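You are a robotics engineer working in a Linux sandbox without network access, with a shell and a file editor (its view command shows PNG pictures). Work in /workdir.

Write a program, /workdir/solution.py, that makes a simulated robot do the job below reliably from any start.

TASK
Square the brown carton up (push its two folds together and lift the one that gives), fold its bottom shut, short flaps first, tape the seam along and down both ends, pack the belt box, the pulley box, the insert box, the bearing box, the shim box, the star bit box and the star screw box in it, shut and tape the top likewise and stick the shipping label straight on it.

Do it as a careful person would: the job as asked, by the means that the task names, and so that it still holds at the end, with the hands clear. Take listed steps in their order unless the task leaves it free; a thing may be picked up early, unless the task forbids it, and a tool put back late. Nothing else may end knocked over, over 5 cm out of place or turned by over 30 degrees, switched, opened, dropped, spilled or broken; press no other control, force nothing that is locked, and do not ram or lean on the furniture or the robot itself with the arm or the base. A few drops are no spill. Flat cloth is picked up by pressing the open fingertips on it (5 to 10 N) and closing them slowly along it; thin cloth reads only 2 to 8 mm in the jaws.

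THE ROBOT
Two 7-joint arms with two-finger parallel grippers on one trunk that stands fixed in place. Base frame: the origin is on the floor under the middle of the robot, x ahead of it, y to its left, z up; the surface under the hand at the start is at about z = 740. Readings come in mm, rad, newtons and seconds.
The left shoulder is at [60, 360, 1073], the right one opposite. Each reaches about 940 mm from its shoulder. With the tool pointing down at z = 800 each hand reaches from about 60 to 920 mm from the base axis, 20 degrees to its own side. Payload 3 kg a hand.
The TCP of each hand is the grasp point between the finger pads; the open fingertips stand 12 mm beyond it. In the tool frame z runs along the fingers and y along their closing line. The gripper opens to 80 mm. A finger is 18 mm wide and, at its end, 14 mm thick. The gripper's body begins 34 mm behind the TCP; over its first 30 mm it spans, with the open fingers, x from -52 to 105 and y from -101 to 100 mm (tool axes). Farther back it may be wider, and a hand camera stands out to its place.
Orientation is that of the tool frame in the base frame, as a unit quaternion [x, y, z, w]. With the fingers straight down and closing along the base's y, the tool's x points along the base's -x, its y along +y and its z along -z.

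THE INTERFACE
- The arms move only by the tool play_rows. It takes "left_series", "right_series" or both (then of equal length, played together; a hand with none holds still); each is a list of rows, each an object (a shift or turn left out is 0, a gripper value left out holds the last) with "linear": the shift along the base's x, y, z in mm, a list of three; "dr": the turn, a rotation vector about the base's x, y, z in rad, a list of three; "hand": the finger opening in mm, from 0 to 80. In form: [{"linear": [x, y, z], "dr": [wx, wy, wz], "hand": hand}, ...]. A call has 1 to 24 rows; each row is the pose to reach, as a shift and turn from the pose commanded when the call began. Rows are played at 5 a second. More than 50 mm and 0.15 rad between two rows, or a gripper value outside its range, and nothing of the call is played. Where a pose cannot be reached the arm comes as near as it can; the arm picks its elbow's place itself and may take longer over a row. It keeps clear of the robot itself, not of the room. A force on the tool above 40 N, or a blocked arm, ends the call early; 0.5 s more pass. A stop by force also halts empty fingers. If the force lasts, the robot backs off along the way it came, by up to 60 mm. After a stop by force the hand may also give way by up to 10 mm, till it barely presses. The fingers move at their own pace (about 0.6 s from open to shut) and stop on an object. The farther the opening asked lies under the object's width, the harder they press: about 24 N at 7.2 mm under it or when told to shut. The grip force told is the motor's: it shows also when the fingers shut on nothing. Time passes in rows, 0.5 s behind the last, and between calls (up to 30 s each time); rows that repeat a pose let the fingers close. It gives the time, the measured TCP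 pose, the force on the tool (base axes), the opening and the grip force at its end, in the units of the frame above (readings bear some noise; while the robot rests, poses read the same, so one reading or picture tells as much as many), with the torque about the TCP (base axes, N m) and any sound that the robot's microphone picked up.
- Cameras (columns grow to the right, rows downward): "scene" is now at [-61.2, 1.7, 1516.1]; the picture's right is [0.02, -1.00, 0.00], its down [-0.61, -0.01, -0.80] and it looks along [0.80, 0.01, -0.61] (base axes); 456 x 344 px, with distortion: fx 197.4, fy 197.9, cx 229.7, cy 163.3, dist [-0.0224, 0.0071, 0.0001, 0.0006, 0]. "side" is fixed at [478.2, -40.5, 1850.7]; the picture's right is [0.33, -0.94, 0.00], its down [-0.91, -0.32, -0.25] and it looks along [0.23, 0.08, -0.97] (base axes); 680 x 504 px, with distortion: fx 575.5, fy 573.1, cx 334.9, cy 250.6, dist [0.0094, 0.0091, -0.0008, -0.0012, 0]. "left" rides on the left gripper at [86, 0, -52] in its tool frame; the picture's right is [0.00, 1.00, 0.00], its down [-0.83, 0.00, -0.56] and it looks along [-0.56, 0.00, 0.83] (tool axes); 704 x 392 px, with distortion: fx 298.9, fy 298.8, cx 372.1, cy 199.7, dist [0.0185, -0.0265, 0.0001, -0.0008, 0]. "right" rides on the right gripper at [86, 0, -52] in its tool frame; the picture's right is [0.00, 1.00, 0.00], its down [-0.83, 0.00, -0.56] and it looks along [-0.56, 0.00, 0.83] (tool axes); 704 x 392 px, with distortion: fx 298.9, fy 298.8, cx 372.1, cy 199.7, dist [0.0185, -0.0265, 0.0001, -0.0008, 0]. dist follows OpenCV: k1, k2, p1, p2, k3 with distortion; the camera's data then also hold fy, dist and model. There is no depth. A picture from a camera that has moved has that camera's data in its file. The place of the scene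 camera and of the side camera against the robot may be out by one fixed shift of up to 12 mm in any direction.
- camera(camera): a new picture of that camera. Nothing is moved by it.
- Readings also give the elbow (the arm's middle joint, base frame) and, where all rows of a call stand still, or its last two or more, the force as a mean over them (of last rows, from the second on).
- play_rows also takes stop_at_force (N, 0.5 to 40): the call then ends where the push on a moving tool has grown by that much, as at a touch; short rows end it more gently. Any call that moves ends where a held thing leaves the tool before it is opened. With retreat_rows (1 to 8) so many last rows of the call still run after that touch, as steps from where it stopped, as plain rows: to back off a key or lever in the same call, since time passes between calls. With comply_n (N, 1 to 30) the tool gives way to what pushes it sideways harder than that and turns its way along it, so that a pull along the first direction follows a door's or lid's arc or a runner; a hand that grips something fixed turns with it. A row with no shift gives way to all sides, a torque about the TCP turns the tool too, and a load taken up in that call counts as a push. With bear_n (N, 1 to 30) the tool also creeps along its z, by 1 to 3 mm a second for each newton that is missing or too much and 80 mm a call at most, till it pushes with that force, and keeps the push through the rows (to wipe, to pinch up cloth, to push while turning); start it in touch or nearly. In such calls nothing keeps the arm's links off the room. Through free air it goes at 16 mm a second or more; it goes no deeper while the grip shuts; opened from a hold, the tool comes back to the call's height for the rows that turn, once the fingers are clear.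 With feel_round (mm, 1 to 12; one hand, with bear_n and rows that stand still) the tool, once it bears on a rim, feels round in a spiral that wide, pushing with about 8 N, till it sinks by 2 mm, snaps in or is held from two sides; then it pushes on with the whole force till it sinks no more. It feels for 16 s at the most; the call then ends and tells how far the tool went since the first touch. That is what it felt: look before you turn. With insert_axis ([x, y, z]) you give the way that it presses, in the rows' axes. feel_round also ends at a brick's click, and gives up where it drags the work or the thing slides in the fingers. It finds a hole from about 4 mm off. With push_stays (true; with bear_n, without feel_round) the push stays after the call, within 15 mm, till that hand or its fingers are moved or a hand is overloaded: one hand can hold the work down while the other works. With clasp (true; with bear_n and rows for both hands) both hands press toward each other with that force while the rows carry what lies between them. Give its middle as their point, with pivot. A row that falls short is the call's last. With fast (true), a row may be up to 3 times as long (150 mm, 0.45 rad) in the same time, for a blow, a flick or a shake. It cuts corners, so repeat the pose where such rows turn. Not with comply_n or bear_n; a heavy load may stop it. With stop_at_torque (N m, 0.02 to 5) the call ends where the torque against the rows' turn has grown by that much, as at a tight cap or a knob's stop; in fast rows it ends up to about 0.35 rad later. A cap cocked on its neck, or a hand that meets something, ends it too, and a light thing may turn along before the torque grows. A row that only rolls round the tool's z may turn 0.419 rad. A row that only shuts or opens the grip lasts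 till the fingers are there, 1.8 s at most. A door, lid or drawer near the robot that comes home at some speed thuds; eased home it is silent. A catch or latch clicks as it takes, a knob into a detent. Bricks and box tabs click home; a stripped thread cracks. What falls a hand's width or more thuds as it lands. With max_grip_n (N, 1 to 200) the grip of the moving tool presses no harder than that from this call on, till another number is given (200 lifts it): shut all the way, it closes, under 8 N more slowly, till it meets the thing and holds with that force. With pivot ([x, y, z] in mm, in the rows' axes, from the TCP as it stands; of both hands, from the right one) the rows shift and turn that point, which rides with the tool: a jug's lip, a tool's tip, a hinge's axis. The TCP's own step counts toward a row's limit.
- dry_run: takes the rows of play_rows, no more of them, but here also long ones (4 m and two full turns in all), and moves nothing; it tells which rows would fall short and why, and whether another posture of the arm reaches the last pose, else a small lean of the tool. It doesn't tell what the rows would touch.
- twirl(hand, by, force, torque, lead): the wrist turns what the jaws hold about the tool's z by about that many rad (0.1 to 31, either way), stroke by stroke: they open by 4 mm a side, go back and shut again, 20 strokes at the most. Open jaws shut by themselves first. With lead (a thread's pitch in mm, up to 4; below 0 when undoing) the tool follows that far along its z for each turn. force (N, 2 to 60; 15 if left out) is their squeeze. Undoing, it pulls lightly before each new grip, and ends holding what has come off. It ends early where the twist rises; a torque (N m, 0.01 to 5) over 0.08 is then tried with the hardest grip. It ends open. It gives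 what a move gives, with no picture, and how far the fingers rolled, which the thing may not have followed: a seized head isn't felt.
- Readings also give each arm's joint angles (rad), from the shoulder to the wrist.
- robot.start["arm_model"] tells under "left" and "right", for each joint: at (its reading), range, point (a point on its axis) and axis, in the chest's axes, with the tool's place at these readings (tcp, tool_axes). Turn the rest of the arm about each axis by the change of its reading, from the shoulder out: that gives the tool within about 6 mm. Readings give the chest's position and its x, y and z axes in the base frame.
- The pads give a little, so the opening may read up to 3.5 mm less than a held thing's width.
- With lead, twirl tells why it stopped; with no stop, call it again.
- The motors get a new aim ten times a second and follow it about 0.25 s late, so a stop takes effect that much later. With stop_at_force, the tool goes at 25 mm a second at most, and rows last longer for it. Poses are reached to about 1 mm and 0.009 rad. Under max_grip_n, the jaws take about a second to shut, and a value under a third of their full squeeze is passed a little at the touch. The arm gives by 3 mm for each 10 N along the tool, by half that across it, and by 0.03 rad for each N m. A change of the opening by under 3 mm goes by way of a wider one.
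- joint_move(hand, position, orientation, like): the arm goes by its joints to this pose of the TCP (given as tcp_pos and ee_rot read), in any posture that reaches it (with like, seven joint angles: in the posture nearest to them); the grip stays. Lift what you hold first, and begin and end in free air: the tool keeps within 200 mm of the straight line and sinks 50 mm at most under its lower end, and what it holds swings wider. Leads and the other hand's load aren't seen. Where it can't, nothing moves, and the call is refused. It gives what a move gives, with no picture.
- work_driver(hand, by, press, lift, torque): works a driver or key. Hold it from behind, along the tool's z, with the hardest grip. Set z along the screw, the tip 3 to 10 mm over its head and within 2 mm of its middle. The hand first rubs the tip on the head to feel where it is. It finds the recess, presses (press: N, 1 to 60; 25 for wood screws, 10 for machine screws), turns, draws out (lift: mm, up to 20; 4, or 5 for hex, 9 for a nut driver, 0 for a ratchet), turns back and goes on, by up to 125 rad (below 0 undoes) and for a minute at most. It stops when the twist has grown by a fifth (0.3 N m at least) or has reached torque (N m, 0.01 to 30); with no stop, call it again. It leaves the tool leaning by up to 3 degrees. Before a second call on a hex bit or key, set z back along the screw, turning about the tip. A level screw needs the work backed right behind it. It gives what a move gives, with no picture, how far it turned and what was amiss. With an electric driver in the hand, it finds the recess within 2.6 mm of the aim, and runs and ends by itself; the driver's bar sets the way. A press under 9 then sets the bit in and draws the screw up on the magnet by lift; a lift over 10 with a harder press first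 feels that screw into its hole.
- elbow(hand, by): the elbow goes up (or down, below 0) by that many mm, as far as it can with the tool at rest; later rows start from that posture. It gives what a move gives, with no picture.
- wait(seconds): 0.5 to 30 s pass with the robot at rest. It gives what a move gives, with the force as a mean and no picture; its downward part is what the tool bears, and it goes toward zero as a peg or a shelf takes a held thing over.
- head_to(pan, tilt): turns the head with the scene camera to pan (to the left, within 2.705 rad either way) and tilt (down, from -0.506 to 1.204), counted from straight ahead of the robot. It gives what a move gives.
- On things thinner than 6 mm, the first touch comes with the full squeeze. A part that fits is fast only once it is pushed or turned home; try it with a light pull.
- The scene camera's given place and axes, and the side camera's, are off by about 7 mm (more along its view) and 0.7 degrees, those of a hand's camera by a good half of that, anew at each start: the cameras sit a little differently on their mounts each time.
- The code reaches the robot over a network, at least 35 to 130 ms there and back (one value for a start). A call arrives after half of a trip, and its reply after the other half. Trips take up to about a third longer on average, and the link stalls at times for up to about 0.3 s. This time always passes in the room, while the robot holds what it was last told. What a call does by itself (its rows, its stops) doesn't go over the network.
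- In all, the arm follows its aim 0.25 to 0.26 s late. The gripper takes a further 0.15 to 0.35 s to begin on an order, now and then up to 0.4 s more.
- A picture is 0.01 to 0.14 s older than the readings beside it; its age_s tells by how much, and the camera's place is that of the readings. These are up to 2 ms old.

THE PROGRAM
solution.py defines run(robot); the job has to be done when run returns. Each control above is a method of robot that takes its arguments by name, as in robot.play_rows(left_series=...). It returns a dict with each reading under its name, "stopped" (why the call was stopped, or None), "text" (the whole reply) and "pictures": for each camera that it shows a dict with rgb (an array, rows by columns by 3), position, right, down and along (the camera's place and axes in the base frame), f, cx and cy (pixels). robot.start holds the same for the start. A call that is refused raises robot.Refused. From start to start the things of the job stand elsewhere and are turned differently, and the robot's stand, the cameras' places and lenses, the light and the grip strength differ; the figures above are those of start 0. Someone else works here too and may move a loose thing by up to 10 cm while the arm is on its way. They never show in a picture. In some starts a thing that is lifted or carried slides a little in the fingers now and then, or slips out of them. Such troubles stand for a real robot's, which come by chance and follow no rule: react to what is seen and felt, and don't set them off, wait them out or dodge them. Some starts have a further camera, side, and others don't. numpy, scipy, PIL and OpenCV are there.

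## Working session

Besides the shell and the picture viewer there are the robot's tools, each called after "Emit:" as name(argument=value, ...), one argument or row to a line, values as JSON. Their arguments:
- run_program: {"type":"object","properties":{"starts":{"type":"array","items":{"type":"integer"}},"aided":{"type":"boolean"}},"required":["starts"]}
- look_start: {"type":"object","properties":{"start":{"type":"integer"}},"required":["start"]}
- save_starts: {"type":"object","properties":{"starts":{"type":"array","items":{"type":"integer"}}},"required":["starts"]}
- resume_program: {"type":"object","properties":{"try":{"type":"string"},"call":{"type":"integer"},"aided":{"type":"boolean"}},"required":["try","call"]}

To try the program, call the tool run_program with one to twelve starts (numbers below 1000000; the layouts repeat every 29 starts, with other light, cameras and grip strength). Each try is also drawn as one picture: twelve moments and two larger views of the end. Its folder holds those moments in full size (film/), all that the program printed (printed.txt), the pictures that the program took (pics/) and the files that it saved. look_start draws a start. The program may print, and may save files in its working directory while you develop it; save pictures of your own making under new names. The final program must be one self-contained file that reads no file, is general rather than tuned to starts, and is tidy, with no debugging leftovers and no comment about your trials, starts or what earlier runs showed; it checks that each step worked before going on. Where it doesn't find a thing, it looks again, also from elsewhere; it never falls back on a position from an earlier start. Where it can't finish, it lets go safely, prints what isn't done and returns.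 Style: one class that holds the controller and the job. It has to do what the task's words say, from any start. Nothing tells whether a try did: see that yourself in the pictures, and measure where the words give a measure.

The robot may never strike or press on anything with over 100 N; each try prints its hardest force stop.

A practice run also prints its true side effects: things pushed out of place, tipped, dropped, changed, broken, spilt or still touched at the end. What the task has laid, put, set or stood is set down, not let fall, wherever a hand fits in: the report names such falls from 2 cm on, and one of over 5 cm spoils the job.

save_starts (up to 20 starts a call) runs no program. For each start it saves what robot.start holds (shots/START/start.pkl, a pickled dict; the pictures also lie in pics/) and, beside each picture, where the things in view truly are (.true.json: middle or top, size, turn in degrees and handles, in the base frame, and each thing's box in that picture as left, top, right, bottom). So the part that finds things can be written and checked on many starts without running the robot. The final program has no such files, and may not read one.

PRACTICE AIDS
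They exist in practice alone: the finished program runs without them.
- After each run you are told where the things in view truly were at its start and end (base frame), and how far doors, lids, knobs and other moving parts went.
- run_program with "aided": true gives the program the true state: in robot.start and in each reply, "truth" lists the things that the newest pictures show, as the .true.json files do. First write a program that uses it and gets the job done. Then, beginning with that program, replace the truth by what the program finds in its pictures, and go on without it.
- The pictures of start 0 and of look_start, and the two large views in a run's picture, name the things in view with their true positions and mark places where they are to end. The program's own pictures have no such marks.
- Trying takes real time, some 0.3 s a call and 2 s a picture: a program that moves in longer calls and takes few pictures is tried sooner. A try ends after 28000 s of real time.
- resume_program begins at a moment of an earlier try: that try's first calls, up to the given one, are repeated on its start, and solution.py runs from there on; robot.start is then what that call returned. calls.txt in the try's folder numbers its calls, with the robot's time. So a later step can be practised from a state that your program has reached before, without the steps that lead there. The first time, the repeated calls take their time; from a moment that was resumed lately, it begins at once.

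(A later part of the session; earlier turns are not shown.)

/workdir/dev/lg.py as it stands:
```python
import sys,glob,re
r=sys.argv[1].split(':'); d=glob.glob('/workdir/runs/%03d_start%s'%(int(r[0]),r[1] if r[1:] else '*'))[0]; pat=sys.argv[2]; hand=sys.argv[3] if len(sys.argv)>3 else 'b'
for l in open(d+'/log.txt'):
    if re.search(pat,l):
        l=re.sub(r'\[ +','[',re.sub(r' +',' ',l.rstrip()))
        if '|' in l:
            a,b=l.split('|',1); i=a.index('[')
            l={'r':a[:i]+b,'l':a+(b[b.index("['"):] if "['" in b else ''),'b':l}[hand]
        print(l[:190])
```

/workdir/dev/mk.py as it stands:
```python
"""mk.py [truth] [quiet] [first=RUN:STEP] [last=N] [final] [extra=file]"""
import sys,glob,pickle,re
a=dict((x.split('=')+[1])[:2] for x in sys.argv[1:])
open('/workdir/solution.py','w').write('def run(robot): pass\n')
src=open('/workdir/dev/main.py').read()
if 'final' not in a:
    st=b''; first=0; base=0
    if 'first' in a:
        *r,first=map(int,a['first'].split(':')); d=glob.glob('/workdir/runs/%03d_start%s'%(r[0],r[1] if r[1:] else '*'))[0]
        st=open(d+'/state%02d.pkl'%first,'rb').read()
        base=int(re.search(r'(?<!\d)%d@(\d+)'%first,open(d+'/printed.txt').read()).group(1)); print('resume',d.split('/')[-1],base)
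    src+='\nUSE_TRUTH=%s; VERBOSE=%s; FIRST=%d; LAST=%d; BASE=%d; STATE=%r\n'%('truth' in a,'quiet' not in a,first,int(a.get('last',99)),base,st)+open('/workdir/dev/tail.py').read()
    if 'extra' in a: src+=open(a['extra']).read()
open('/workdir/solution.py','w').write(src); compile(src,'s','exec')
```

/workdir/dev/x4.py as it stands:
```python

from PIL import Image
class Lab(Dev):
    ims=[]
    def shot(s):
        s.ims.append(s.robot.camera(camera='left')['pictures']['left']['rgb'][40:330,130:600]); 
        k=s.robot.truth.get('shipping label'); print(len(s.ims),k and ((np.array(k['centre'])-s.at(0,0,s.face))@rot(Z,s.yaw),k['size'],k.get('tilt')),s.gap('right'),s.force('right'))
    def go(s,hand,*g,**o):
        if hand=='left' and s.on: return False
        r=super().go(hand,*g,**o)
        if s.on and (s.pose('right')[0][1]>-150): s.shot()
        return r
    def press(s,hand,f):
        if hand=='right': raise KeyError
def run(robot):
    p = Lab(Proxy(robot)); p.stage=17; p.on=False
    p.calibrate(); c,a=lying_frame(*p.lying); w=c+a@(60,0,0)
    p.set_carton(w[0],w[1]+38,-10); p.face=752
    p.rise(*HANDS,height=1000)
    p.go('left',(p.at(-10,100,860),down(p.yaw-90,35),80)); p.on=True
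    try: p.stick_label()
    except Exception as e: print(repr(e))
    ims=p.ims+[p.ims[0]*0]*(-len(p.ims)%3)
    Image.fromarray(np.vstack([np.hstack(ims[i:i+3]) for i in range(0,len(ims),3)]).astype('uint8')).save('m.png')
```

```bash
cd /workdir && python3 dev/lg.py 81 'stick_label' r; grep -h "left_finger_gap\|right_finger_gap" runs/081_start1/printed.txt | head -3; sed -n '/def stick_label/,/# ----- the job/p' dev/main.py
```

```text
26 stick_label:1035 t38  [765.7 -389.3 837.2] F[-0.6 -0.6 0. ] g54.1 Tz0.01
27 stick_label:1037 t40  [805.9 -401.4 837.2] F[-0.8 0.4 0. ] g54.1 Tz-0.00
28 stick_label:1038 t42  [806. -401.2 836.7] F[-1. 0.2 -0. ] g0.1 Tz0.01
29 stick_label:1039 t45  [757. -386.5 920.8] F[0.4 -0.1 -0.8] g0.1 Tz0.01
    def stick_label(self):
        """Takes the label by its overhanging end and lays it, far end first, along the right flap."""
        stands = [(np.array(place, float), down(yaw, 20), 54) for place, yaw in
                  (((760, -350, 1030), 90), ((680, -400, 1030), 0), ((640, -300, 1100), 0))]
        x, y, yaw = self.seek("right", stands, "shipping label", self.find_label)
        ahead, left, _ = rot(Z, wrap(yaw, 0, 180)).T
        finger = ahead * cos(38) - Z * sin(38)
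        grip = np.array([x, y, LABEL_HEIGHT + 1]) - 19 * ahead - 33 * finger, frame(finger, -left)
        self.go("right", (grip[0] - 120 * ahead + 165 * Z, down(wrap(yaw, 0, 180) + 90), 54),
                shifted(grip, 65 * Z - 80 * ahead), shifted(grip, -40 * ahead))
        self.go("right", grip, step=8)
        self.fingers(0, "right")
        self.go("right", shifted(grip, 85 * Z - 50 * ahead), step=8)
        self.require(self.gap("right") > 0.15, "the label is not in the fingers")

        def laying(dip, height):
            finger = self.t * cos(dip) - Z * sin(dip)
            return self.at(52 - np.sqrt(76 ** 2 - height ** 2), -38, self.face + 3 + height) - 33 * finger, frame(finger, -self.s)

        self.go("right", (np.array([660.0, -250, 1000]), grip[1]), shifted(laying(35, 54), 50 * Z))
        side = self.fingertips(30, 66, -self.s, 50)
        self.go("left", (*shifted(side(120), 150 * self.s), 60), side(33))
        self.go("left", side(8), step=5)
        self.press("left", 12)
        self.go("right", *[laying(*stage) for stage in ((35, 54), (38, 45), (45, 35), (52, 22), (60, 10), (65, 2))], step=4, turn=3)
        self.fingers(16, "right")
        self.go("right", shifted(backed(self.aim["right"], 50), -15 * self.t), step=5)
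        self.go("left", shifted(self.aim["left"], 60 * Z + 40 * self.s), shifted(self.aim["left"], 160 * Z + 100 * self.s))
        for along in (38, 0, -38):
            tips = self.at(along, -38, self.face + FINGERTIP), down(self.yaw + 90)
            self.go("right", (*shifted(tips, 30 * Z), 0), shifted(tips, 2 * Z))
            self.press("right", 8)
            self.go("right", shifted(tips, 30 * Z))
        self.rise("right", height=1000)
        self.watch()

    # ----- the job -----
```

```bash
cd /workdir && sed -i '/self.require(self.gap("right") > 0.15, "the label is not in the fingers")/d' dev/main.py && python3 dev/mk.py quiet extra=dev/x4.py
```

```text
(no output)
```

Emit:
run_program(
  starts=[1],
  aided=true,
)

```text
start 1: the program crashed; ended at 48 s after 30 calls; force stops 0; side effects: pk label is still touched; picture: runs/082_start1/film.png
truly, at the start (base frame, mm): brown carton middle [668.0, 97.0, 742.0], turned -91.0 degrees; belt box middle [726.0, 313.0, 754.0], turned -77.0 degrees; brown carton inside top [623.0, 98.0, 823.0], turned -91.0 degrees; pulley box middle [816.0, 326.0, 755.0], turned -87.0 degrees; insert box middle [619.0, 280.0, 751.0], turned -105.0 degrees; bearing box middle [601.0, 445.0, 754.0], turned -100.0 degrees; shim box middle [912.0, 330.0, 750.0], turned -75.0 degrees; star bit box middle [831.0, 425.0, 750.0], turned -91.0 degrees; star screw box middle [720.0, 464.0, 751.0], turned -80.0 degrees; shipping label middle [852.0, -417.0, 815.0], turned -106.0 degrees; brown carton back bottom flap middle [575.0, -62.0, 751.0], turned to 0.0 degrees (shut 90.0, open 0.0); brown carton back wall middle [666.0, -63.0, 751.0], turned to 178.0 degrees (shut 90.0, open 0.0); brown carton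 back top flap middle [758.0, -63.0, 751.0], turned to 0.0 degrees (shut 90.0, open 0.0); red tape gun middle [744.0, -241.0, 769.0], turned 2.0 degrees; brown carton front bottom flap middle [576.0, 98.0, 742.0], turned to 0.0 degrees (shut 90.0, open 0.0); brown carton left bottom flap middle [581.0, 128.0, 748.0], turned to 0.0 degrees (shut 90.0, open 0.0)
truly, at the end (base frame, mm): belt box middle [726.0, 313.0, 754.0], turned -77.0 degrees; brown carton inside top [623.0, 98.0, 823.0], turned -91.0 degrees; pulley box middle [816.0, 326.0, 755.0], turned -87.0 degrees; insert box middle [619.0, 280.0, 751.0], turned -105.0 degrees; bearing box middle [601.0, 445.0, 754.0], turned -100.0 degrees; shim box middle [912.0, 330.0, 750.0], turned -75.0 degrees; star bit box middle [831.0, 425.0, 750.0], turned -91.0 degrees; star screw box middle [720.0, 464.0, 751.0], turned -80.0 degrees; shipping label middle [688.0, -133.0, 879.0], turned -103.0 degrees; brown carton left wall middle [668.0, 127.0, 748.0], turned to 2.0 degrees (shut 90.0, open 0.0); brown carton left top flap middle [755.0, 127.0, 748.0], turned to 0.0 degrees (shut 90.0, open 0.0); brown carton front top flap middle [759.0, 96.0, 742.0], turned to 0.0 degrees (shut 90.0, open 0.0); brown carton left bottom flap middle [581.0, 128.0, 748.0], turned to 0.0 degrees (shut 90.0, open 0.0); brown carton front bottom flap middle [576.0, 98.0, 742.0], turned to 0.0 degrees (shut 90.0, open 0.0); brown carton right wall middle [666.0, -93.0, 745.0], turned to 2.0 degrees (shut 90.0, open 0.0); brown carton back wall middle [666.0, -63.0, 751.0], turned to 178.0 degrees (shut 90.0, open 0.0)
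truly, parts that move: brown carton back bottom flap turns from 90 (shut) to 0 (open) degrees: 0 at the start, 0 to 0 on the way, 0 at the end; brown carton back wall turns from 90 (shut) to 0 (open) degrees: 178 at the start, 178 to 178 on the way, 178 at the end; brown carton back top flap turns from 90 (shut) to 0 (open) degrees: 0 at the start, 0 to 0 on the way, 0 at the end; brown carton front bottom flap turns from 90 (shut) to 0 (open) degrees: 0 at the start, 0 to 0 on the way, 0 at the end; brown carton left bottom flap turns from 90 (shut) to 0 (open) degrees: 0 at the start, 0 to 0 on the way, 0 at the end; brown carton left wall turns from 90 (shut) to 0 (open) degrees: 2 at the start, 2 to 2 on the way, 2 at the end; brown carton left top flap turns from 90 (shut) to 0 (open) degrees: 0 at the start, 0 to 0 on the way, 0 at the end; brown carton front top flap turns from 90 (shut) to 0 (open) degrees: 0 at the start, 0 to 0 on the way, 0 at the end
  #30 stick_label:1045 ['right hand out of reach, approached as far as the arm can: row 10 (row 10: the arm would meet the other arm; short by 27.0 mm and 0.017 rad)']
RuntimeError('the right hand did not reach its pose')
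Traceback (most recent call last):
  File "solution.py", line 1220, in run
    ims=p.ims+[p.ims[0]*0]*(-len(p.ims)%3)
               ~~~~~^^^
IndexError: list index out of range
```

View /workdir/runs/082_start1/m.png

```text
The path /workdir/runs/082_start1/m.png does not exist. Please provide a valid path.
```

```bash
cd /workdir && sed -i "s/p.at(-10,100,860),down(p.yaw-90,35),80/p.at(-10,190,800),down(p.yaw-90,45),80/; s/\[40:330,130:600\]/[100:330,220:520].repeat(3,0).repeat(3,1)[::2,::2]/" dev/x4.py && python3 dev/mk.py quiet extra=dev/x4.py
```

```text
(no output)
```

Emit:
run_program(
  starts=[1],
  aided=true,
)

```text
start 1: the program ran to its end; ended at 47 s after 32 calls; force stops 0; side effects: pk label is still touched; picture: runs/083_start1/film.png
truly, at the start (base frame, mm): brown carton middle [668.0, 97.0, 742.0], turned -91.0 degrees; belt box middle [726.0, 313.0, 754.0], turned -77.0 degrees; brown carton inside top [623.0, 98.0, 823.0], turned -91.0 degrees; pulley box middle [816.0, 326.0, 755.0], turned -87.0 degrees; insert box middle [619.0, 280.0, 751.0], turned -105.0 degrees; bearing box middle [601.0, 445.0, 754.0], turned -100.0 degrees; shim box middle [912.0, 330.0, 750.0], turned -75.0 degrees; star bit box middle [831.0, 425.0, 750.0], turned -91.0 degrees; star screw box middle [720.0, 464.0, 751.0], turned -80.0 degrees; shipping label middle [852.0, -417.0, 815.0], turned -106.0 degrees; brown carton back bottom flap middle [575.0, -62.0, 751.0], turned to 0.0 degrees (shut 90.0, open 0.0); brown carton back wall middle [666.0, -63.0, 751.0], turned to 178.0 degrees (shut 90.0, open 0.0); brown carton back top flap middle [758.0, -63.0, 751.0], turned to 0.0 degrees (shut 90.0, open 0.0); red tape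 gun middle [744.0, -241.0, 769.0], turned 2.0 degrees; brown carton front bottom flap middle [576.0, 98.0, 742.0], turned to 0.0 degrees (shut 90.0, open 0.0); brown carton left bottom flap middle [581.0, 128.0, 748.0], turned to 0.0 degrees (shut 90.0, open 0.0)
truly, at the end (base frame, mm): brown carton middle [668.0, 97.0, 742.0], turned -91.0 degrees; belt box middle [726.0, 313.0, 754.0], turned -77.0 degrees; brown carton inside top [623.0, 98.0, 823.0], turned -91.0 degrees; pulley box middle [816.0, 326.0, 755.0], turned -87.0 degrees; insert box middle [619.0, 280.0, 751.0], turned -105.0 degrees; bearing box middle [601.0, 445.0, 754.0], turned -100.0 degrees; shim box middle [912.0, 330.0, 750.0], turned -75.0 degrees; star bit box middle [831.0, 425.0, 750.0], turned -91.0 degrees; star screw box middle [720.0, 464.0, 751.0], turned -80.0 degrees; shipping label middle [668.0, -59.0, 833.0], turned -100.0 degrees; brown carton left wall middle [668.0, 127.0, 748.0], turned to 2.0 degrees (shut 90.0, open 0.0); brown carton left top flap middle [755.0, 127.0, 748.0], turned to 0.0 degrees (shut 90.0, open 0.0); brown carton back wall middle [666.0, -63.0, 751.0], turned to 178.0 degrees (shut 90.0, open 0.0); brown carton front top flap middle [759.0, 96.0, 742.0], turned to 0.0 degrees (shut 90.0, open 0.0); brown carton back bottom flap middle [575.0, -62.0, 751.0], turned to 0.0 degrees (shut 90.0, open 0.0); brown carton left bottom flap middle [581.0, 128.0, 748.0], turned to 0.0 degrees (shut 90.0, open 0.0)
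truly, parts that move: brown carton back bottom flap turns from 90 (shut) to 0 (open) degrees: 0 at the start, 0 to 0 on the way, 0 at the end; brown carton back wall turns from 90 (shut) to 0 (open) degrees: 178 at the start, 178 to 178 on the way, 178 at the end; brown carton back top flap turns from 90 (shut) to 0 (open) degrees: 0 at the start, 0 to 0 on the way, 0 at the end; brown carton front bottom flap turns from 90 (shut) to 0 (open) degrees: 0 at the start, 0 to 0 on the way, 0 at the end; brown carton left bottom flap turns from 90 (shut) to 0 (open) degrees: 0 at the start, 0 to 0 on the way, 0 at the end; brown carton left wall turns from 90 (shut) to 0 (open) degrees: 2 at the start, 2 to 2 on the way, 2 at the end; brown carton left top flap turns from 90 (shut) to 0 (open) degrees: 0 at the start, 0 to 0 on the way, 0 at the end; brown carton right wall turns from 90 (shut) to 0 (open) degrees: 2 at the start, 2 to 2 on the way, 2 at the end
  #30 stick_label:1045 ['right hand out of reach, approached as far as the arm can: row 12 (row 12: the arm would meet the other arm; short by 18.0 mm and 0.0 rad)']
1 (array([ 12.7, -52.4,  97. ]), [76.0, 114.0, 0.0], 46) 0.1 [-0.6  0.3  0.2]
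  #32 stick_label:1050 ['right hand out of reach, approached as far as the arm can: row 6 (row 6: the arm would meet the other arm; short by 6.0 mm and 0.0 rad)']
RuntimeError('the right hand did not reach its pose')
```

View /workdir/runs/083_start1/m.png

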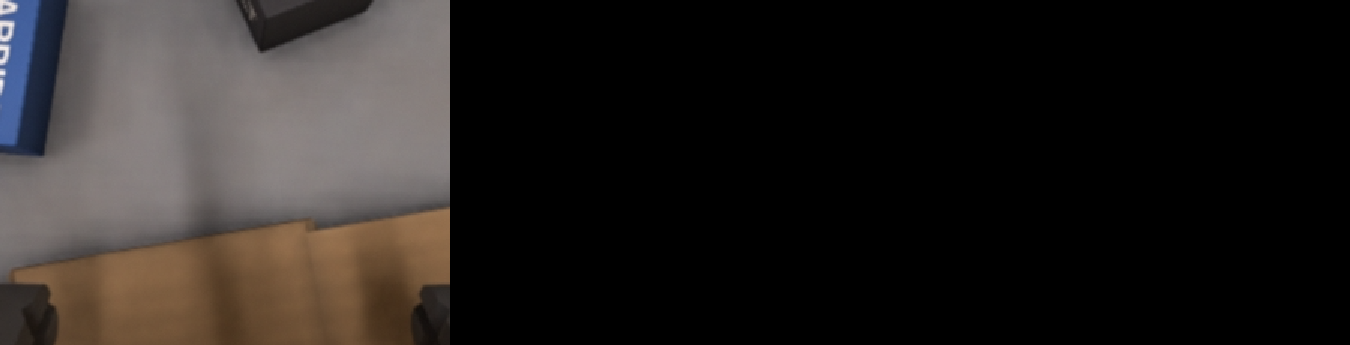

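```bash
cd /workdir; wc -l dev/main.py; sed -n 1,420p dev/main.py
```

```text
1110 dev/main.py
"""Erects a slotted carton, packs seven small boxes in it, tapes it shut and labels it.

Lengths are in mm, angles in degrees, forces in N, all in the base frame. A pose is (position, axes).
The carton's own axes are t (along its seam, away from the robot), s (across it, to the left) and up.
Its four flaps are listed near, far, left, right; a flap's angle is 0 upright and 90 folded shut.
"""
import cv2
import numpy as np
from scipy.spatial.transform import Rotation

X, Y, Z = np.eye(3)
HANDS = ("left", "right")
LEFT_SHOULDER = np.array([60.0, 360.0, 1073.0])
FINGERTIP, FINGER_HALF_WIDTH, WRIST, WRIST_REACH = 12.0, 9.0, 207.0, 785.0
TABLE, TRAVEL = 740.0, 1100.0

HALF_LONG, HALF_SHORT, HALF_WALL, FLAP, BOARD = 110.0, 80.0, 50.5, 80.0, 3.6
HINGE_INVERTED, HINGE_UPRIGHT = 921.5, 844.0
FACE_INVERTED, FACE_UPRIGHT = 925.0, 845.0
SQUARING_SPOT = np.array([606.0, 85.0, -90.0])
LABEL_SIZE, LABEL_HEIGHT = (114.0, 76.0), 815.0

# name, colour, size, place across the carton, tilt of the hand, most depth of the grip under the box's top
BOXES = (("belt box", "black", (80, 44, 28), -32, 30, 0),
         ("pulley box", "green", (54, 54, 30), 44, 30, 0),
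         ("insert box", "blue", (62, 42, 22), -36, 25, 4),
         ("bearing box", "yellow", (44, 44, 28), 42, 25, 6),
         ("shim box", "white", (58, 38, 20), -37, 25, 3),
         ("star bit box", "orange", (70, 28, 20), 38, 25, 3),
         ("star screw box", "red", (52, 34, 22), -37, 25, 5))

# Ranges of hue, saturation and brightness, with the grey of the table counted as white of brightness 1.
COLOURS = {"card": ((21, 43), (0.24, 0.90), (0.12, 9)),
           "tape": ((21, 40), (0.58, 1.10), (0.12, 9)),
           "red": ((-18, 14), (0.33, 1.10), (0.25, 9)),
           "handle": ((-18, 14), (0.33, 1.10), (-1, 9)),
           "orange": ((13, 30), (0.38, 1.10), (0.40, 9)),
           "yellow": ((39, 62), (0.45, 1.10), (0.40, 9)),
           "green": ((90, 175), (0.19, 1.10), (0.20, 9)),
           "blue": ((195, 250), (0.27, 1.10), (0.30, 9)),
           "black": ((-99, 399), (-1, 0.25), (-1, 0.85)),
           "white": ((-99, 399), (-1, 0.16), (1.20, 9))}
COLOUR_BLEND = (8.0, 0.2, 0.3)


def sin(angle):
    return np.sin(np.radians(angle))


def cos(angle):
    return np.cos(np.radians(angle))


def wrap(angle, middle=0.0, period=360.0):
    return (angle - middle + period / 2) % period - period / 2 + middle


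def rot(axis, angle):
    return Rotation.from_rotvec(np.radians(angle) * axis).as_matrix()


def frame(z, x):
    """Tool axes with the fingers along z and the camera's side as near to x as may be."""
    x = x - z * (x @ z)
    x = x / np.linalg.norm(x)
    return np.c_[x, np.cross(z, x), z]


def down(yaw, tilt=0.0):
    """Tool axes for a hand that points down and whose camera looks out along the yaw."""
    return rot(Z, yaw) @ frame(-Z, -X) @ rot(Y, tilt)


def shifted(pose, by):
    return pose[0] + by, pose[1]


def backed(pose, by):
    return pose[0] - by * pose[1][:, 2], pose[1]


def cuboid(origin, axes, xs, ys, zs):
    return origin + np.array([(x, y, z) for x in xs for y in ys for z in zs]) @ axes.T


def carton_shape(centre, axes, skew, upper=(0, 0, 0, 0), lower=0):
    """Walls and flaps of a carton whose corners stand at the angle skew."""
    t, s, up = axes.T
    side, out = t * cos(skew) + s * sin(skew), s * cos(skew) - t * sin(skew)
    walls = ((-HALF_LONG * t, side, out), (HALF_LONG * t, side, -out),
             (HALF_SHORT * side, t, s), (-HALF_SHORT * side, t, -s))
    plates = []
    for index, (offset, along, normal) in enumerate(walls):
        half, hinge = (HALF_SHORT, HALF_WALL - BOARD) if index < 2 else (HALF_LONG, HALF_WALL)
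        plates.append(cuboid(centre + offset, np.c_[along, normal, up], (-half, half), (0, BOARD), (-hinge, hinge)))
        for end, angle in ((up, upper[index]), (-up, lower)):
            flap = np.c_[along, normal * cos(angle) + end * sin(angle), end * cos(angle) - normal * sin(angle)]
            plates.append(cuboid(centre + offset + hinge * end, flap, (-half, half), (0, BOARD), (0, FLAP)))
    return np.array(plates)


def lying_frame(x, y, yaw, skew):
    """Centre and axes of a carton that lies on a long wall whose middle is at x, y."""
    t = rot(Z, yaw) @ X
    centre = np.array([x, y, TABLE + BOARD]) + HALF_SHORT * (t * cos(skew) + Z * sin(skew))
    return centre, np.c_[t, Z, np.cross(t, Z)]


def lying_shape(values):
    return carton_shape(*lying_frame(*values), values[3])


def gun_shape(values):
    """The red parts of the tape gun: the handle, whose middle is at x, y, and the hub of the roll."""
    origin, axes = np.array([values[0], values[1], 0.0]), rot(Z, values[2])
    handle = cuboid(origin, axes, (-64.5, 64.5), (-11, 11), (754, 782))
    turns = np.arange(0, 360, 15)
    hub = np.c_[125 + 37 * cos(turns), 27 + 37 * sin(turns), np.full(len(turns), 794.0)]
    return np.array([np.tile(handle, (3, 1)), origin + hub @ axes.T])


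def block_shape(values, length, width, heights):
    origin = np.array([values[0], values[1], 0.0])
    return cuboid(origin, rot(Z, values[2]), (-length / 2, length / 2), (-width / 2, width / 2), heights)[None]


def silhouette(outline, size):
    mask = np.zeros(size, np.uint8)
    for corners in np.round(np.clip(outline, -3000, 3000) * 16).astype(np.int32):
        cv2.fillConvexPoly(mask, cv2.convexHull(corners), 1, shift=4)
    return mask


def sample(image, points):
    points = points.astype(np.float32)
    return cv2.remap(image, points[..., 0], points[..., 1], cv2.INTER_LINEAR)


def colour_map(view, colour):
    """How surely each pixel has this colour, from 0 to 1; small print is filled in."""
    low, high = np.array(COLOURS[colour], np.float32).T
    margin = np.minimum(view["hsv"] - low, high - view["hsv"]) / np.array(COLOUR_BLEND, np.float32)
    likeness = np.clip(0.5 + margin.min(axis=2), 0, 1)
    return cv2.GaussianBlur(cv2.morphologyEx(likeness, cv2.MORPH_CLOSE, np.ones((5, 5))), (0, 0), 0.8)


def edge_marks(view, likeness, outline, reach):
    """Points along a model's silhouette, and for each how far out the edge lies in the picture."""
    ends, shares = [], []
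    for body, corners in enumerate(outline):
        hull = cv2.convexHull(corners.astype(np.float32), returnPoints=False).ravel()
        for a, b in zip(hull, np.roll(hull, -1)):
            count = int(min(np.linalg.norm(corners[a] - corners[b]) / 3, 300) + 0.5)
            ends += [(body * len(corners) + a, body * len(corners) + b)] * count
            shares += list((np.arange(count) + 0.5) / max(count, 1))
    if not ends:
        return None
    ends, shares = np.array(ends), np.array(shares)[:, None]
    first, last = outline.reshape(-1, 2)[ends.T]
    points = first + shares * (last - first)
    normals = (last - first)[:, ::-1] * (1, -1) / np.linalg.norm(last - first, axis=1, keepdims=True)
    covered = silhouette(outline, likeness.shape).astype(np.float32)
    keep = (sample(covered, (points + 2 * normals)[None])[0] < 0.3) & (sample(view["free"], points[None])[0] > 0.99)
    if not keep.any():
        return None
    ends, shares, points, normals = ends[keep], shares[keep], points[keep], normals[keep]
    offsets = np.arange(-reach - 1.5, reach + 1.6, 0.5)
    profile = sample(likeness, points[:, None] + offsets[:, None] * normals[:, None])
    fall = profile[:, :-4] - profile[:, 4:]
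    best = 1 + np.argmax(fall[:, 1:-1] - 0.3 * np.abs(offsets[3:-3]) / reach, axis=1)
    before, peak, after = (fall[np.arange(len(best)), best + k] for k in (-1, 0, 1))
    found = offsets[2 + best] + np.clip(0.25 * (after - before) / np.maximum(2 * peak - before - after, 1e-6), -0.5, 0.5)
    return ends, shares, normals, points + found[:, None] * normals, peak > 0.25


class Packer:
    """Drives the two arms through the job and checks each step with the hand cameras and the force readings."""

    def __init__(self, robot):
        self.robot = robot
        self.reading = robot.start
        self.aim = {hand: self.pose(hand) for hand in HANDS}
        self.mounts = np.zeros((2, 6))
        self.white = {}
        self.held, self.attempt = None, 0
        self.lying = None
        self.centre, self.yaw, self.t, self.s = np.zeros(3), 0.0, X, Y
        self.hinge, self.face = HINGE_INVERTED, FACE_INVERTED
        self.flaps = np.zeros(4)
        self.stacks = {1: TABLE + 4, -1: TABLE + 4}
        self.gun_seat, self.gun_load, self.gun_length = np.eye(3), np.zeros(3), 179.0
        self.roller, self.roller_shift = None, np.zeros(2)
        self.taping = self.parted = False

    # ----- motion -----

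    def pose(self, hand):
        return np.array(self.reading[hand + "_tcp_pos"]), Rotation.from_quat(self.reading[hand + "_ee_rot"]).as_matrix()

    def gap(self, hand):
        return self.reading[hand + "_finger_gap"]

    def force(self, hand):
        return np.array(self.reading.get(hand + "_mean force", self.reading[hand + "_contact_force"]))

    def listen(self):
        """Tape rips as it comes off the roll and snaps as it parts."""
        for line in self.reading["text"].splitlines():
            for sound in line.replace(",", " ").split() if line.startswith("heard") else ():
                if sound in ("rip", "snap"):
                    self.taping, self.parted = sound == "rip", self.parted or sound == "snap"

    def wait(self, seconds=0.5):
        self.reading = self.robot.wait(seconds=seconds)

    def move(self, step=40.0, turn=8.0, touch=None, **paths):
        """Leads the named hands through lists of (position, axes[, opening]); tells whether a touch ended it."""
        rows = {hand: [] for hand in paths}
        for goals in zip(*paths.values()):
            legs = []
            for hand, goal in zip(paths, goals):
                start = rows[hand][-1] if rows[hand] else self.aim[hand]
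                legs.append((hand, start, goal[0] - start[0], Rotation.from_matrix(goal[1] @ start[1].T).as_rotvec(), goal[2:]))
            count = int(np.ceil(max(max(np.linalg.norm(leg[2]) / step, np.degrees(np.linalg.norm(leg[3])) / turn, 1) for leg in legs)))
            for hand, start, shift, swing, opening in legs:
                for share in np.arange(1, count + 1) / count:
                    rows[hand].append((start[0] + share * shift, Rotation.from_rotvec(share * swing).as_matrix() @ start[1], *opening))
        for first in range(0, max(map(len, rows.values())), 24):
            if self.play({hand: rows[hand][first:first + 24] for hand in rows}, touch):
                return True
        return False

    def play(self, rows, touch):
        arguments = {"stop_at_force": touch} if touch else {}
        for hand, series in rows.items():
            position, axes = self.aim[hand]
            arguments[hand + "_series"] = [
                {"linear": (row[0] - position).tolist(), "dr": Rotation.from_matrix(row[1] @ axes.T).as_rotvec().tolist(),
                 **({"hand": float(row[2])} if len(row) > 2 else {})} for row in series]
        self.reading = self.robot.play_rows(**arguments)
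        self.listen()
        stopped = self.reading["stopped"]
        short = [hand for hand in rows if np.linalg.norm(self.pose(hand)[0] - rows[hand][-1][0]) > 25]
        for hand in rows:
            self.aim[hand] = self.pose(hand) if stopped or hand in short else rows[hand][-1][:2]
        if stopped and (not touch or "left the tool" in stopped):
            raise RuntimeError(stopped)
        if short and not stopped:
            raise RuntimeError("the %s hand did not reach its pose" % short[0])
        return bool(stopped)

    def go(self, hand, *goals, **options):
        return self.move(**{hand: goals}, **options)

    def reach(self, hand, goal, force=5.0):
        """Feels its way to a pose; tells whether it got there, or as good as there."""
        if self.go(hand, goal, touch=force):
            self.go(hand, backed(self.aim[hand], 2))
        return np.linalg.norm(self.aim[hand][0] - goal[0]) < 6

    def both(self, *pairs, **options):
        return self.move(left=[pair[0] for pair in pairs], right=[pair[1] for pair in pairs], **options)

    def fingers(self, opening, *hands):
        self.move(**{hand: [(*self.aim[hand], opening)] * 3 for hand in hands})

    def swing(self, hand, pose, like):
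        self.reading = self.robot.joint_move(hand=hand, position=pose[0].tolist(), like=list(like),
                                             orientation=Rotation.from_matrix(pose[1]).as_quat().tolist())
        self.aim[hand] = self.pose(hand)
        self.require(not self.reading["stopped"], self.reading["stopped"])

    def press(self, hand, force):
        """Lowers a hand that touches, or nearly, till it bears down with this force."""
        for _ in range(7):
            self.go(hand, *[self.aim[hand]] * 3)
            missing = force - self.force(hand)[2]
            if abs(missing) < 2:
                return
            self.go(hand, shifted(self.aim[hand], -Z * np.clip(0.45 * missing, -4, 5)))
        self.require(missing < force / 2, "the %s hand found nothing to press on" % hand)

    def rise(self, *hands, height=TRAVEL):
        self.move(**{hand: [shifted(self.aim[hand], Z * max(height - self.aim[hand][0][2], 0))] for hand in hands})

    def put_back(self):
        """Takes what is held back along its way, lowers it till it stands and lets go of it."""
        (hands, way), self.held = self.held, None
        if way:
            self.rise(*hands, height=980)
            self.go(*hands, *way)
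        if all(self.gap(hand) > 1 for hand in hands):
            self.move(**{hand: [shifted(self.aim[hand], -Z * (25 if way else 150))] for hand in hands}, step=4, touch=4)
        self.fingers(min(self.gap(hands[0]) + 25, 80), *hands)
        if way:
            self.rise(*hands)

    @staticmethod
    def require(condition, complaint):
        if not condition:
            raise RuntimeError(complaint)

    # ----- vision -----

    def look(self, hand):
        """A hand camera's picture, undistorted and white-balanced on the table, with the fingers masked."""
        self.wait()
        picture = self.robot.camera(camera=hand)["pictures"][hand]
        return self.develop(picture, hand, self.pose(hand), self.gap(hand))

    def develop(self, picture, hand, pose, gap):
        lens = np.array([[picture["f"], 0, picture["cx"]], [0, picture.get("fy", picture["f"]), picture["cy"]], [0, 0, 1]])
        bend = np.array(picture.get("dist", np.zeros(5)), float)
        rgb = cv2.undistort(picture["rgb"].astype(np.float32), lens, bend)
        view = {"hand": HANDS.index(hand), "origin": np.array(picture["position"]), "lens": lens,
                "axes": np.c_[picture["right"], picture["down"], picture["along"]]}
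        fingers = [np.r_[cuboid(*pose, (-11, 11), side * (gap / 2 + np.array([-2, 17])), (-10, 13)),
                         cuboid(*pose, (-13, 13), side * (gap / 2 + np.array([-2, 32])), (-40, -22))] for side in (1, -1)]
        hidden = silhouette(self.project(view, np.array(fingers)), rgb.shape[:2]) | (rgb.max(axis=2) < 1)
        view["free"] = cv2.erode(1 - hidden.astype(np.float32), np.ones((9, 9)), borderValue=0)
        spots = self.project(view, np.mgrid[570:930:10, -500:560:10, TABLE:TABLE + 1].reshape(3, 1, -1).transpose(1, 2, 0))
        seen = sample(rgb, spots)[0][sample(view["free"], spots)[0] > 0.99] + 1
        chroma = np.log(seen / seen[:, 1:2])
        white = self.white.get(hand, np.full(3, 128.0))
        grey = np.abs(chroma - np.log(white / white[1])).max(axis=1) < (0.06 if hand in self.white else 0.2)
        if grey.sum() > 20:
            self.white[hand] = np.median(seen[grey], axis=0)
        view["rgb"] = cv2.GaussianBlur(rgb, (0, 0), 0.6) / self.white.get(hand, white).astype(np.float32)
        view["hsv"] = cv2.cvtColor(view["rgb"], cv2.COLOR_RGB2HSV)
        view["hsv"][..., 0] = wrap(view["hsv"][..., 0], 120)
        return view

    def camera_pose(self, view, mounts=None):
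        mount = (self.mounts if mounts is None else mounts)[view["hand"]]
        return view["origin"] + view["axes"] @ mount[:3], view["axes"] @ Rotation.from_rotvec(np.radians(mount[3:])).as_matrix()

    def project(self, view, points, mounts=None):
        origin, axes = self.camera_pose(view, mounts)
        local = (points - origin) @ axes
        return local[..., :2] / np.maximum(local[..., 2:], 10) * np.diag(view["lens"])[:2] + view["lens"][:2, 2]

    def on_level(self, view, pixels, height):
        origin, axes = self.camera_pose(view)
        rays = np.c_[pixels, np.ones(len(pixels))] @ np.linalg.inv(view["lens"]).T @ axes.T
        return origin + rays * (height - origin[2]) / np.minimum(rays[:, 2:], -0.05)

    def search(self, views, maps, shape, starts, steps):
        """Shifts a model's values, in ever smaller steps, till its silhouettes cover most of its colour."""
        gains = [((likeness - 0.5) * view["free"])[::2, ::2] for view, likeness in zip(views, maps)]

        def score(trial):
            bodies = shape(trial)
            return sum(cv2.sumElems(gain * silhouette(self.project(view, bodies) / 2, gain.shape))[0]
                       for view, gain in zip(views, gains))

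        def climb(values):
            best = score(values)
            for scale in (1, 0.5, 0.25, 0.125):
                changes = [sign * scale * change for change in np.diag(steps) if change.any() for sign in (1, -1)]
                for _ in range(8):
                    start = best
                    for change in changes:
                        result = score(values + change)
                        if result > best + 1:
                            values, best = values + change, result
                    if best == start:
                        break
            return values

        return max(map(climb, np.array(starts, float)), key=score)

    def fit(self, views, maps, shape, values, spread, calibrate=False):
        """Fits a model's silhouettes to the edges of its colour; gives its values and the share of edge that matches.

        With calibrate, the seats of the cameras on the hands are fitted along with it."""
        count = len(values)
        guess = np.r_[values, self.mounts.ravel()]
        spread = np.r_[spread, np.tile([3, 3, 5, 0.4, 0.4, 0.4], 2) * calibrate]
        basis = np.diag(spread)[spread > 0]
        state = np.zeros(len(basis))

        def outlines(trial):
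            full = guess + trial @ basis
            bodies = shape(full[:count])
            return [self.project(view, bodies, full[count:].reshape(2, 6)) for view in views]

        def misses(trial):
            parts = []
            for outline, mark in zip(outlines(trial), marks):
                if mark:
                    ends, shares, normals, targets, _ = mark
                    first, last = outline.reshape(-1, 2)[ends.T]
                    parts.append(np.sum((first + shares * (last - first) - targets) * normals, axis=1))
            return np.concatenate(parts)

        for reach in (10, 6, 4, 3, 3):
            marks = [edge_marks(*each, reach) for each in zip(views, maps, outlines(state))]
            if not any(marks):
                return np.array(values, float), 0.0
            clear = np.concatenate([mark[4] for mark in marks if mark])
            miss = misses(state)
            slopes = np.array([(misses(state + nudge) - miss) / 0.01 for nudge in 0.01 * np.eye(len(state))]).T
            change = np.zeros(len(state))
            for _ in range(5):
                weighted = slopes.T * clear / (1 + ((miss + slopes @ change) / (0.25 * reach)) ** 2) / 4
                change = -np.linalg.solve(weighted @ slopes + np.eye(len(state)), weighted @ miss + state)
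            state += change
        full = guess + state @ basis
        self.mounts = full[count:].reshape(2, 6)
        return full[:count], np.sum(clear & (np.abs(misses(state)) < 2)) / max(len(clear), 25)

    def spot(self, view, colour, shape, height, size, turns):
        """x, y and yaw of the best match to a model among the patches of its colour that measure about size, or None."""
        likeness = colour_map(view, colour)
        mask = cv2.morphologyEx((likeness * view["free"] > 0.5).astype(np.uint8), cv2.MORPH_OPEN, np.ones((3, 3)))
        best, needed = None, 0.6
        for contour in cv2.findContours(mask, cv2.RETR_EXTERNAL, cv2.CHAIN_APPROX_SIMPLE)[0]:
            (x, y), sides, yaw = cv2.minAreaRect(self.on_level(view, contour[:, 0], height)[:, :2].astype(np.float32))
            spare = np.sort(sides) - np.sort(size)
            if 530 < x < 1000 and abs(y) < 650 and np.all(spare > -0.4 * np.sort(size)) and np.all(spare < 50):
```

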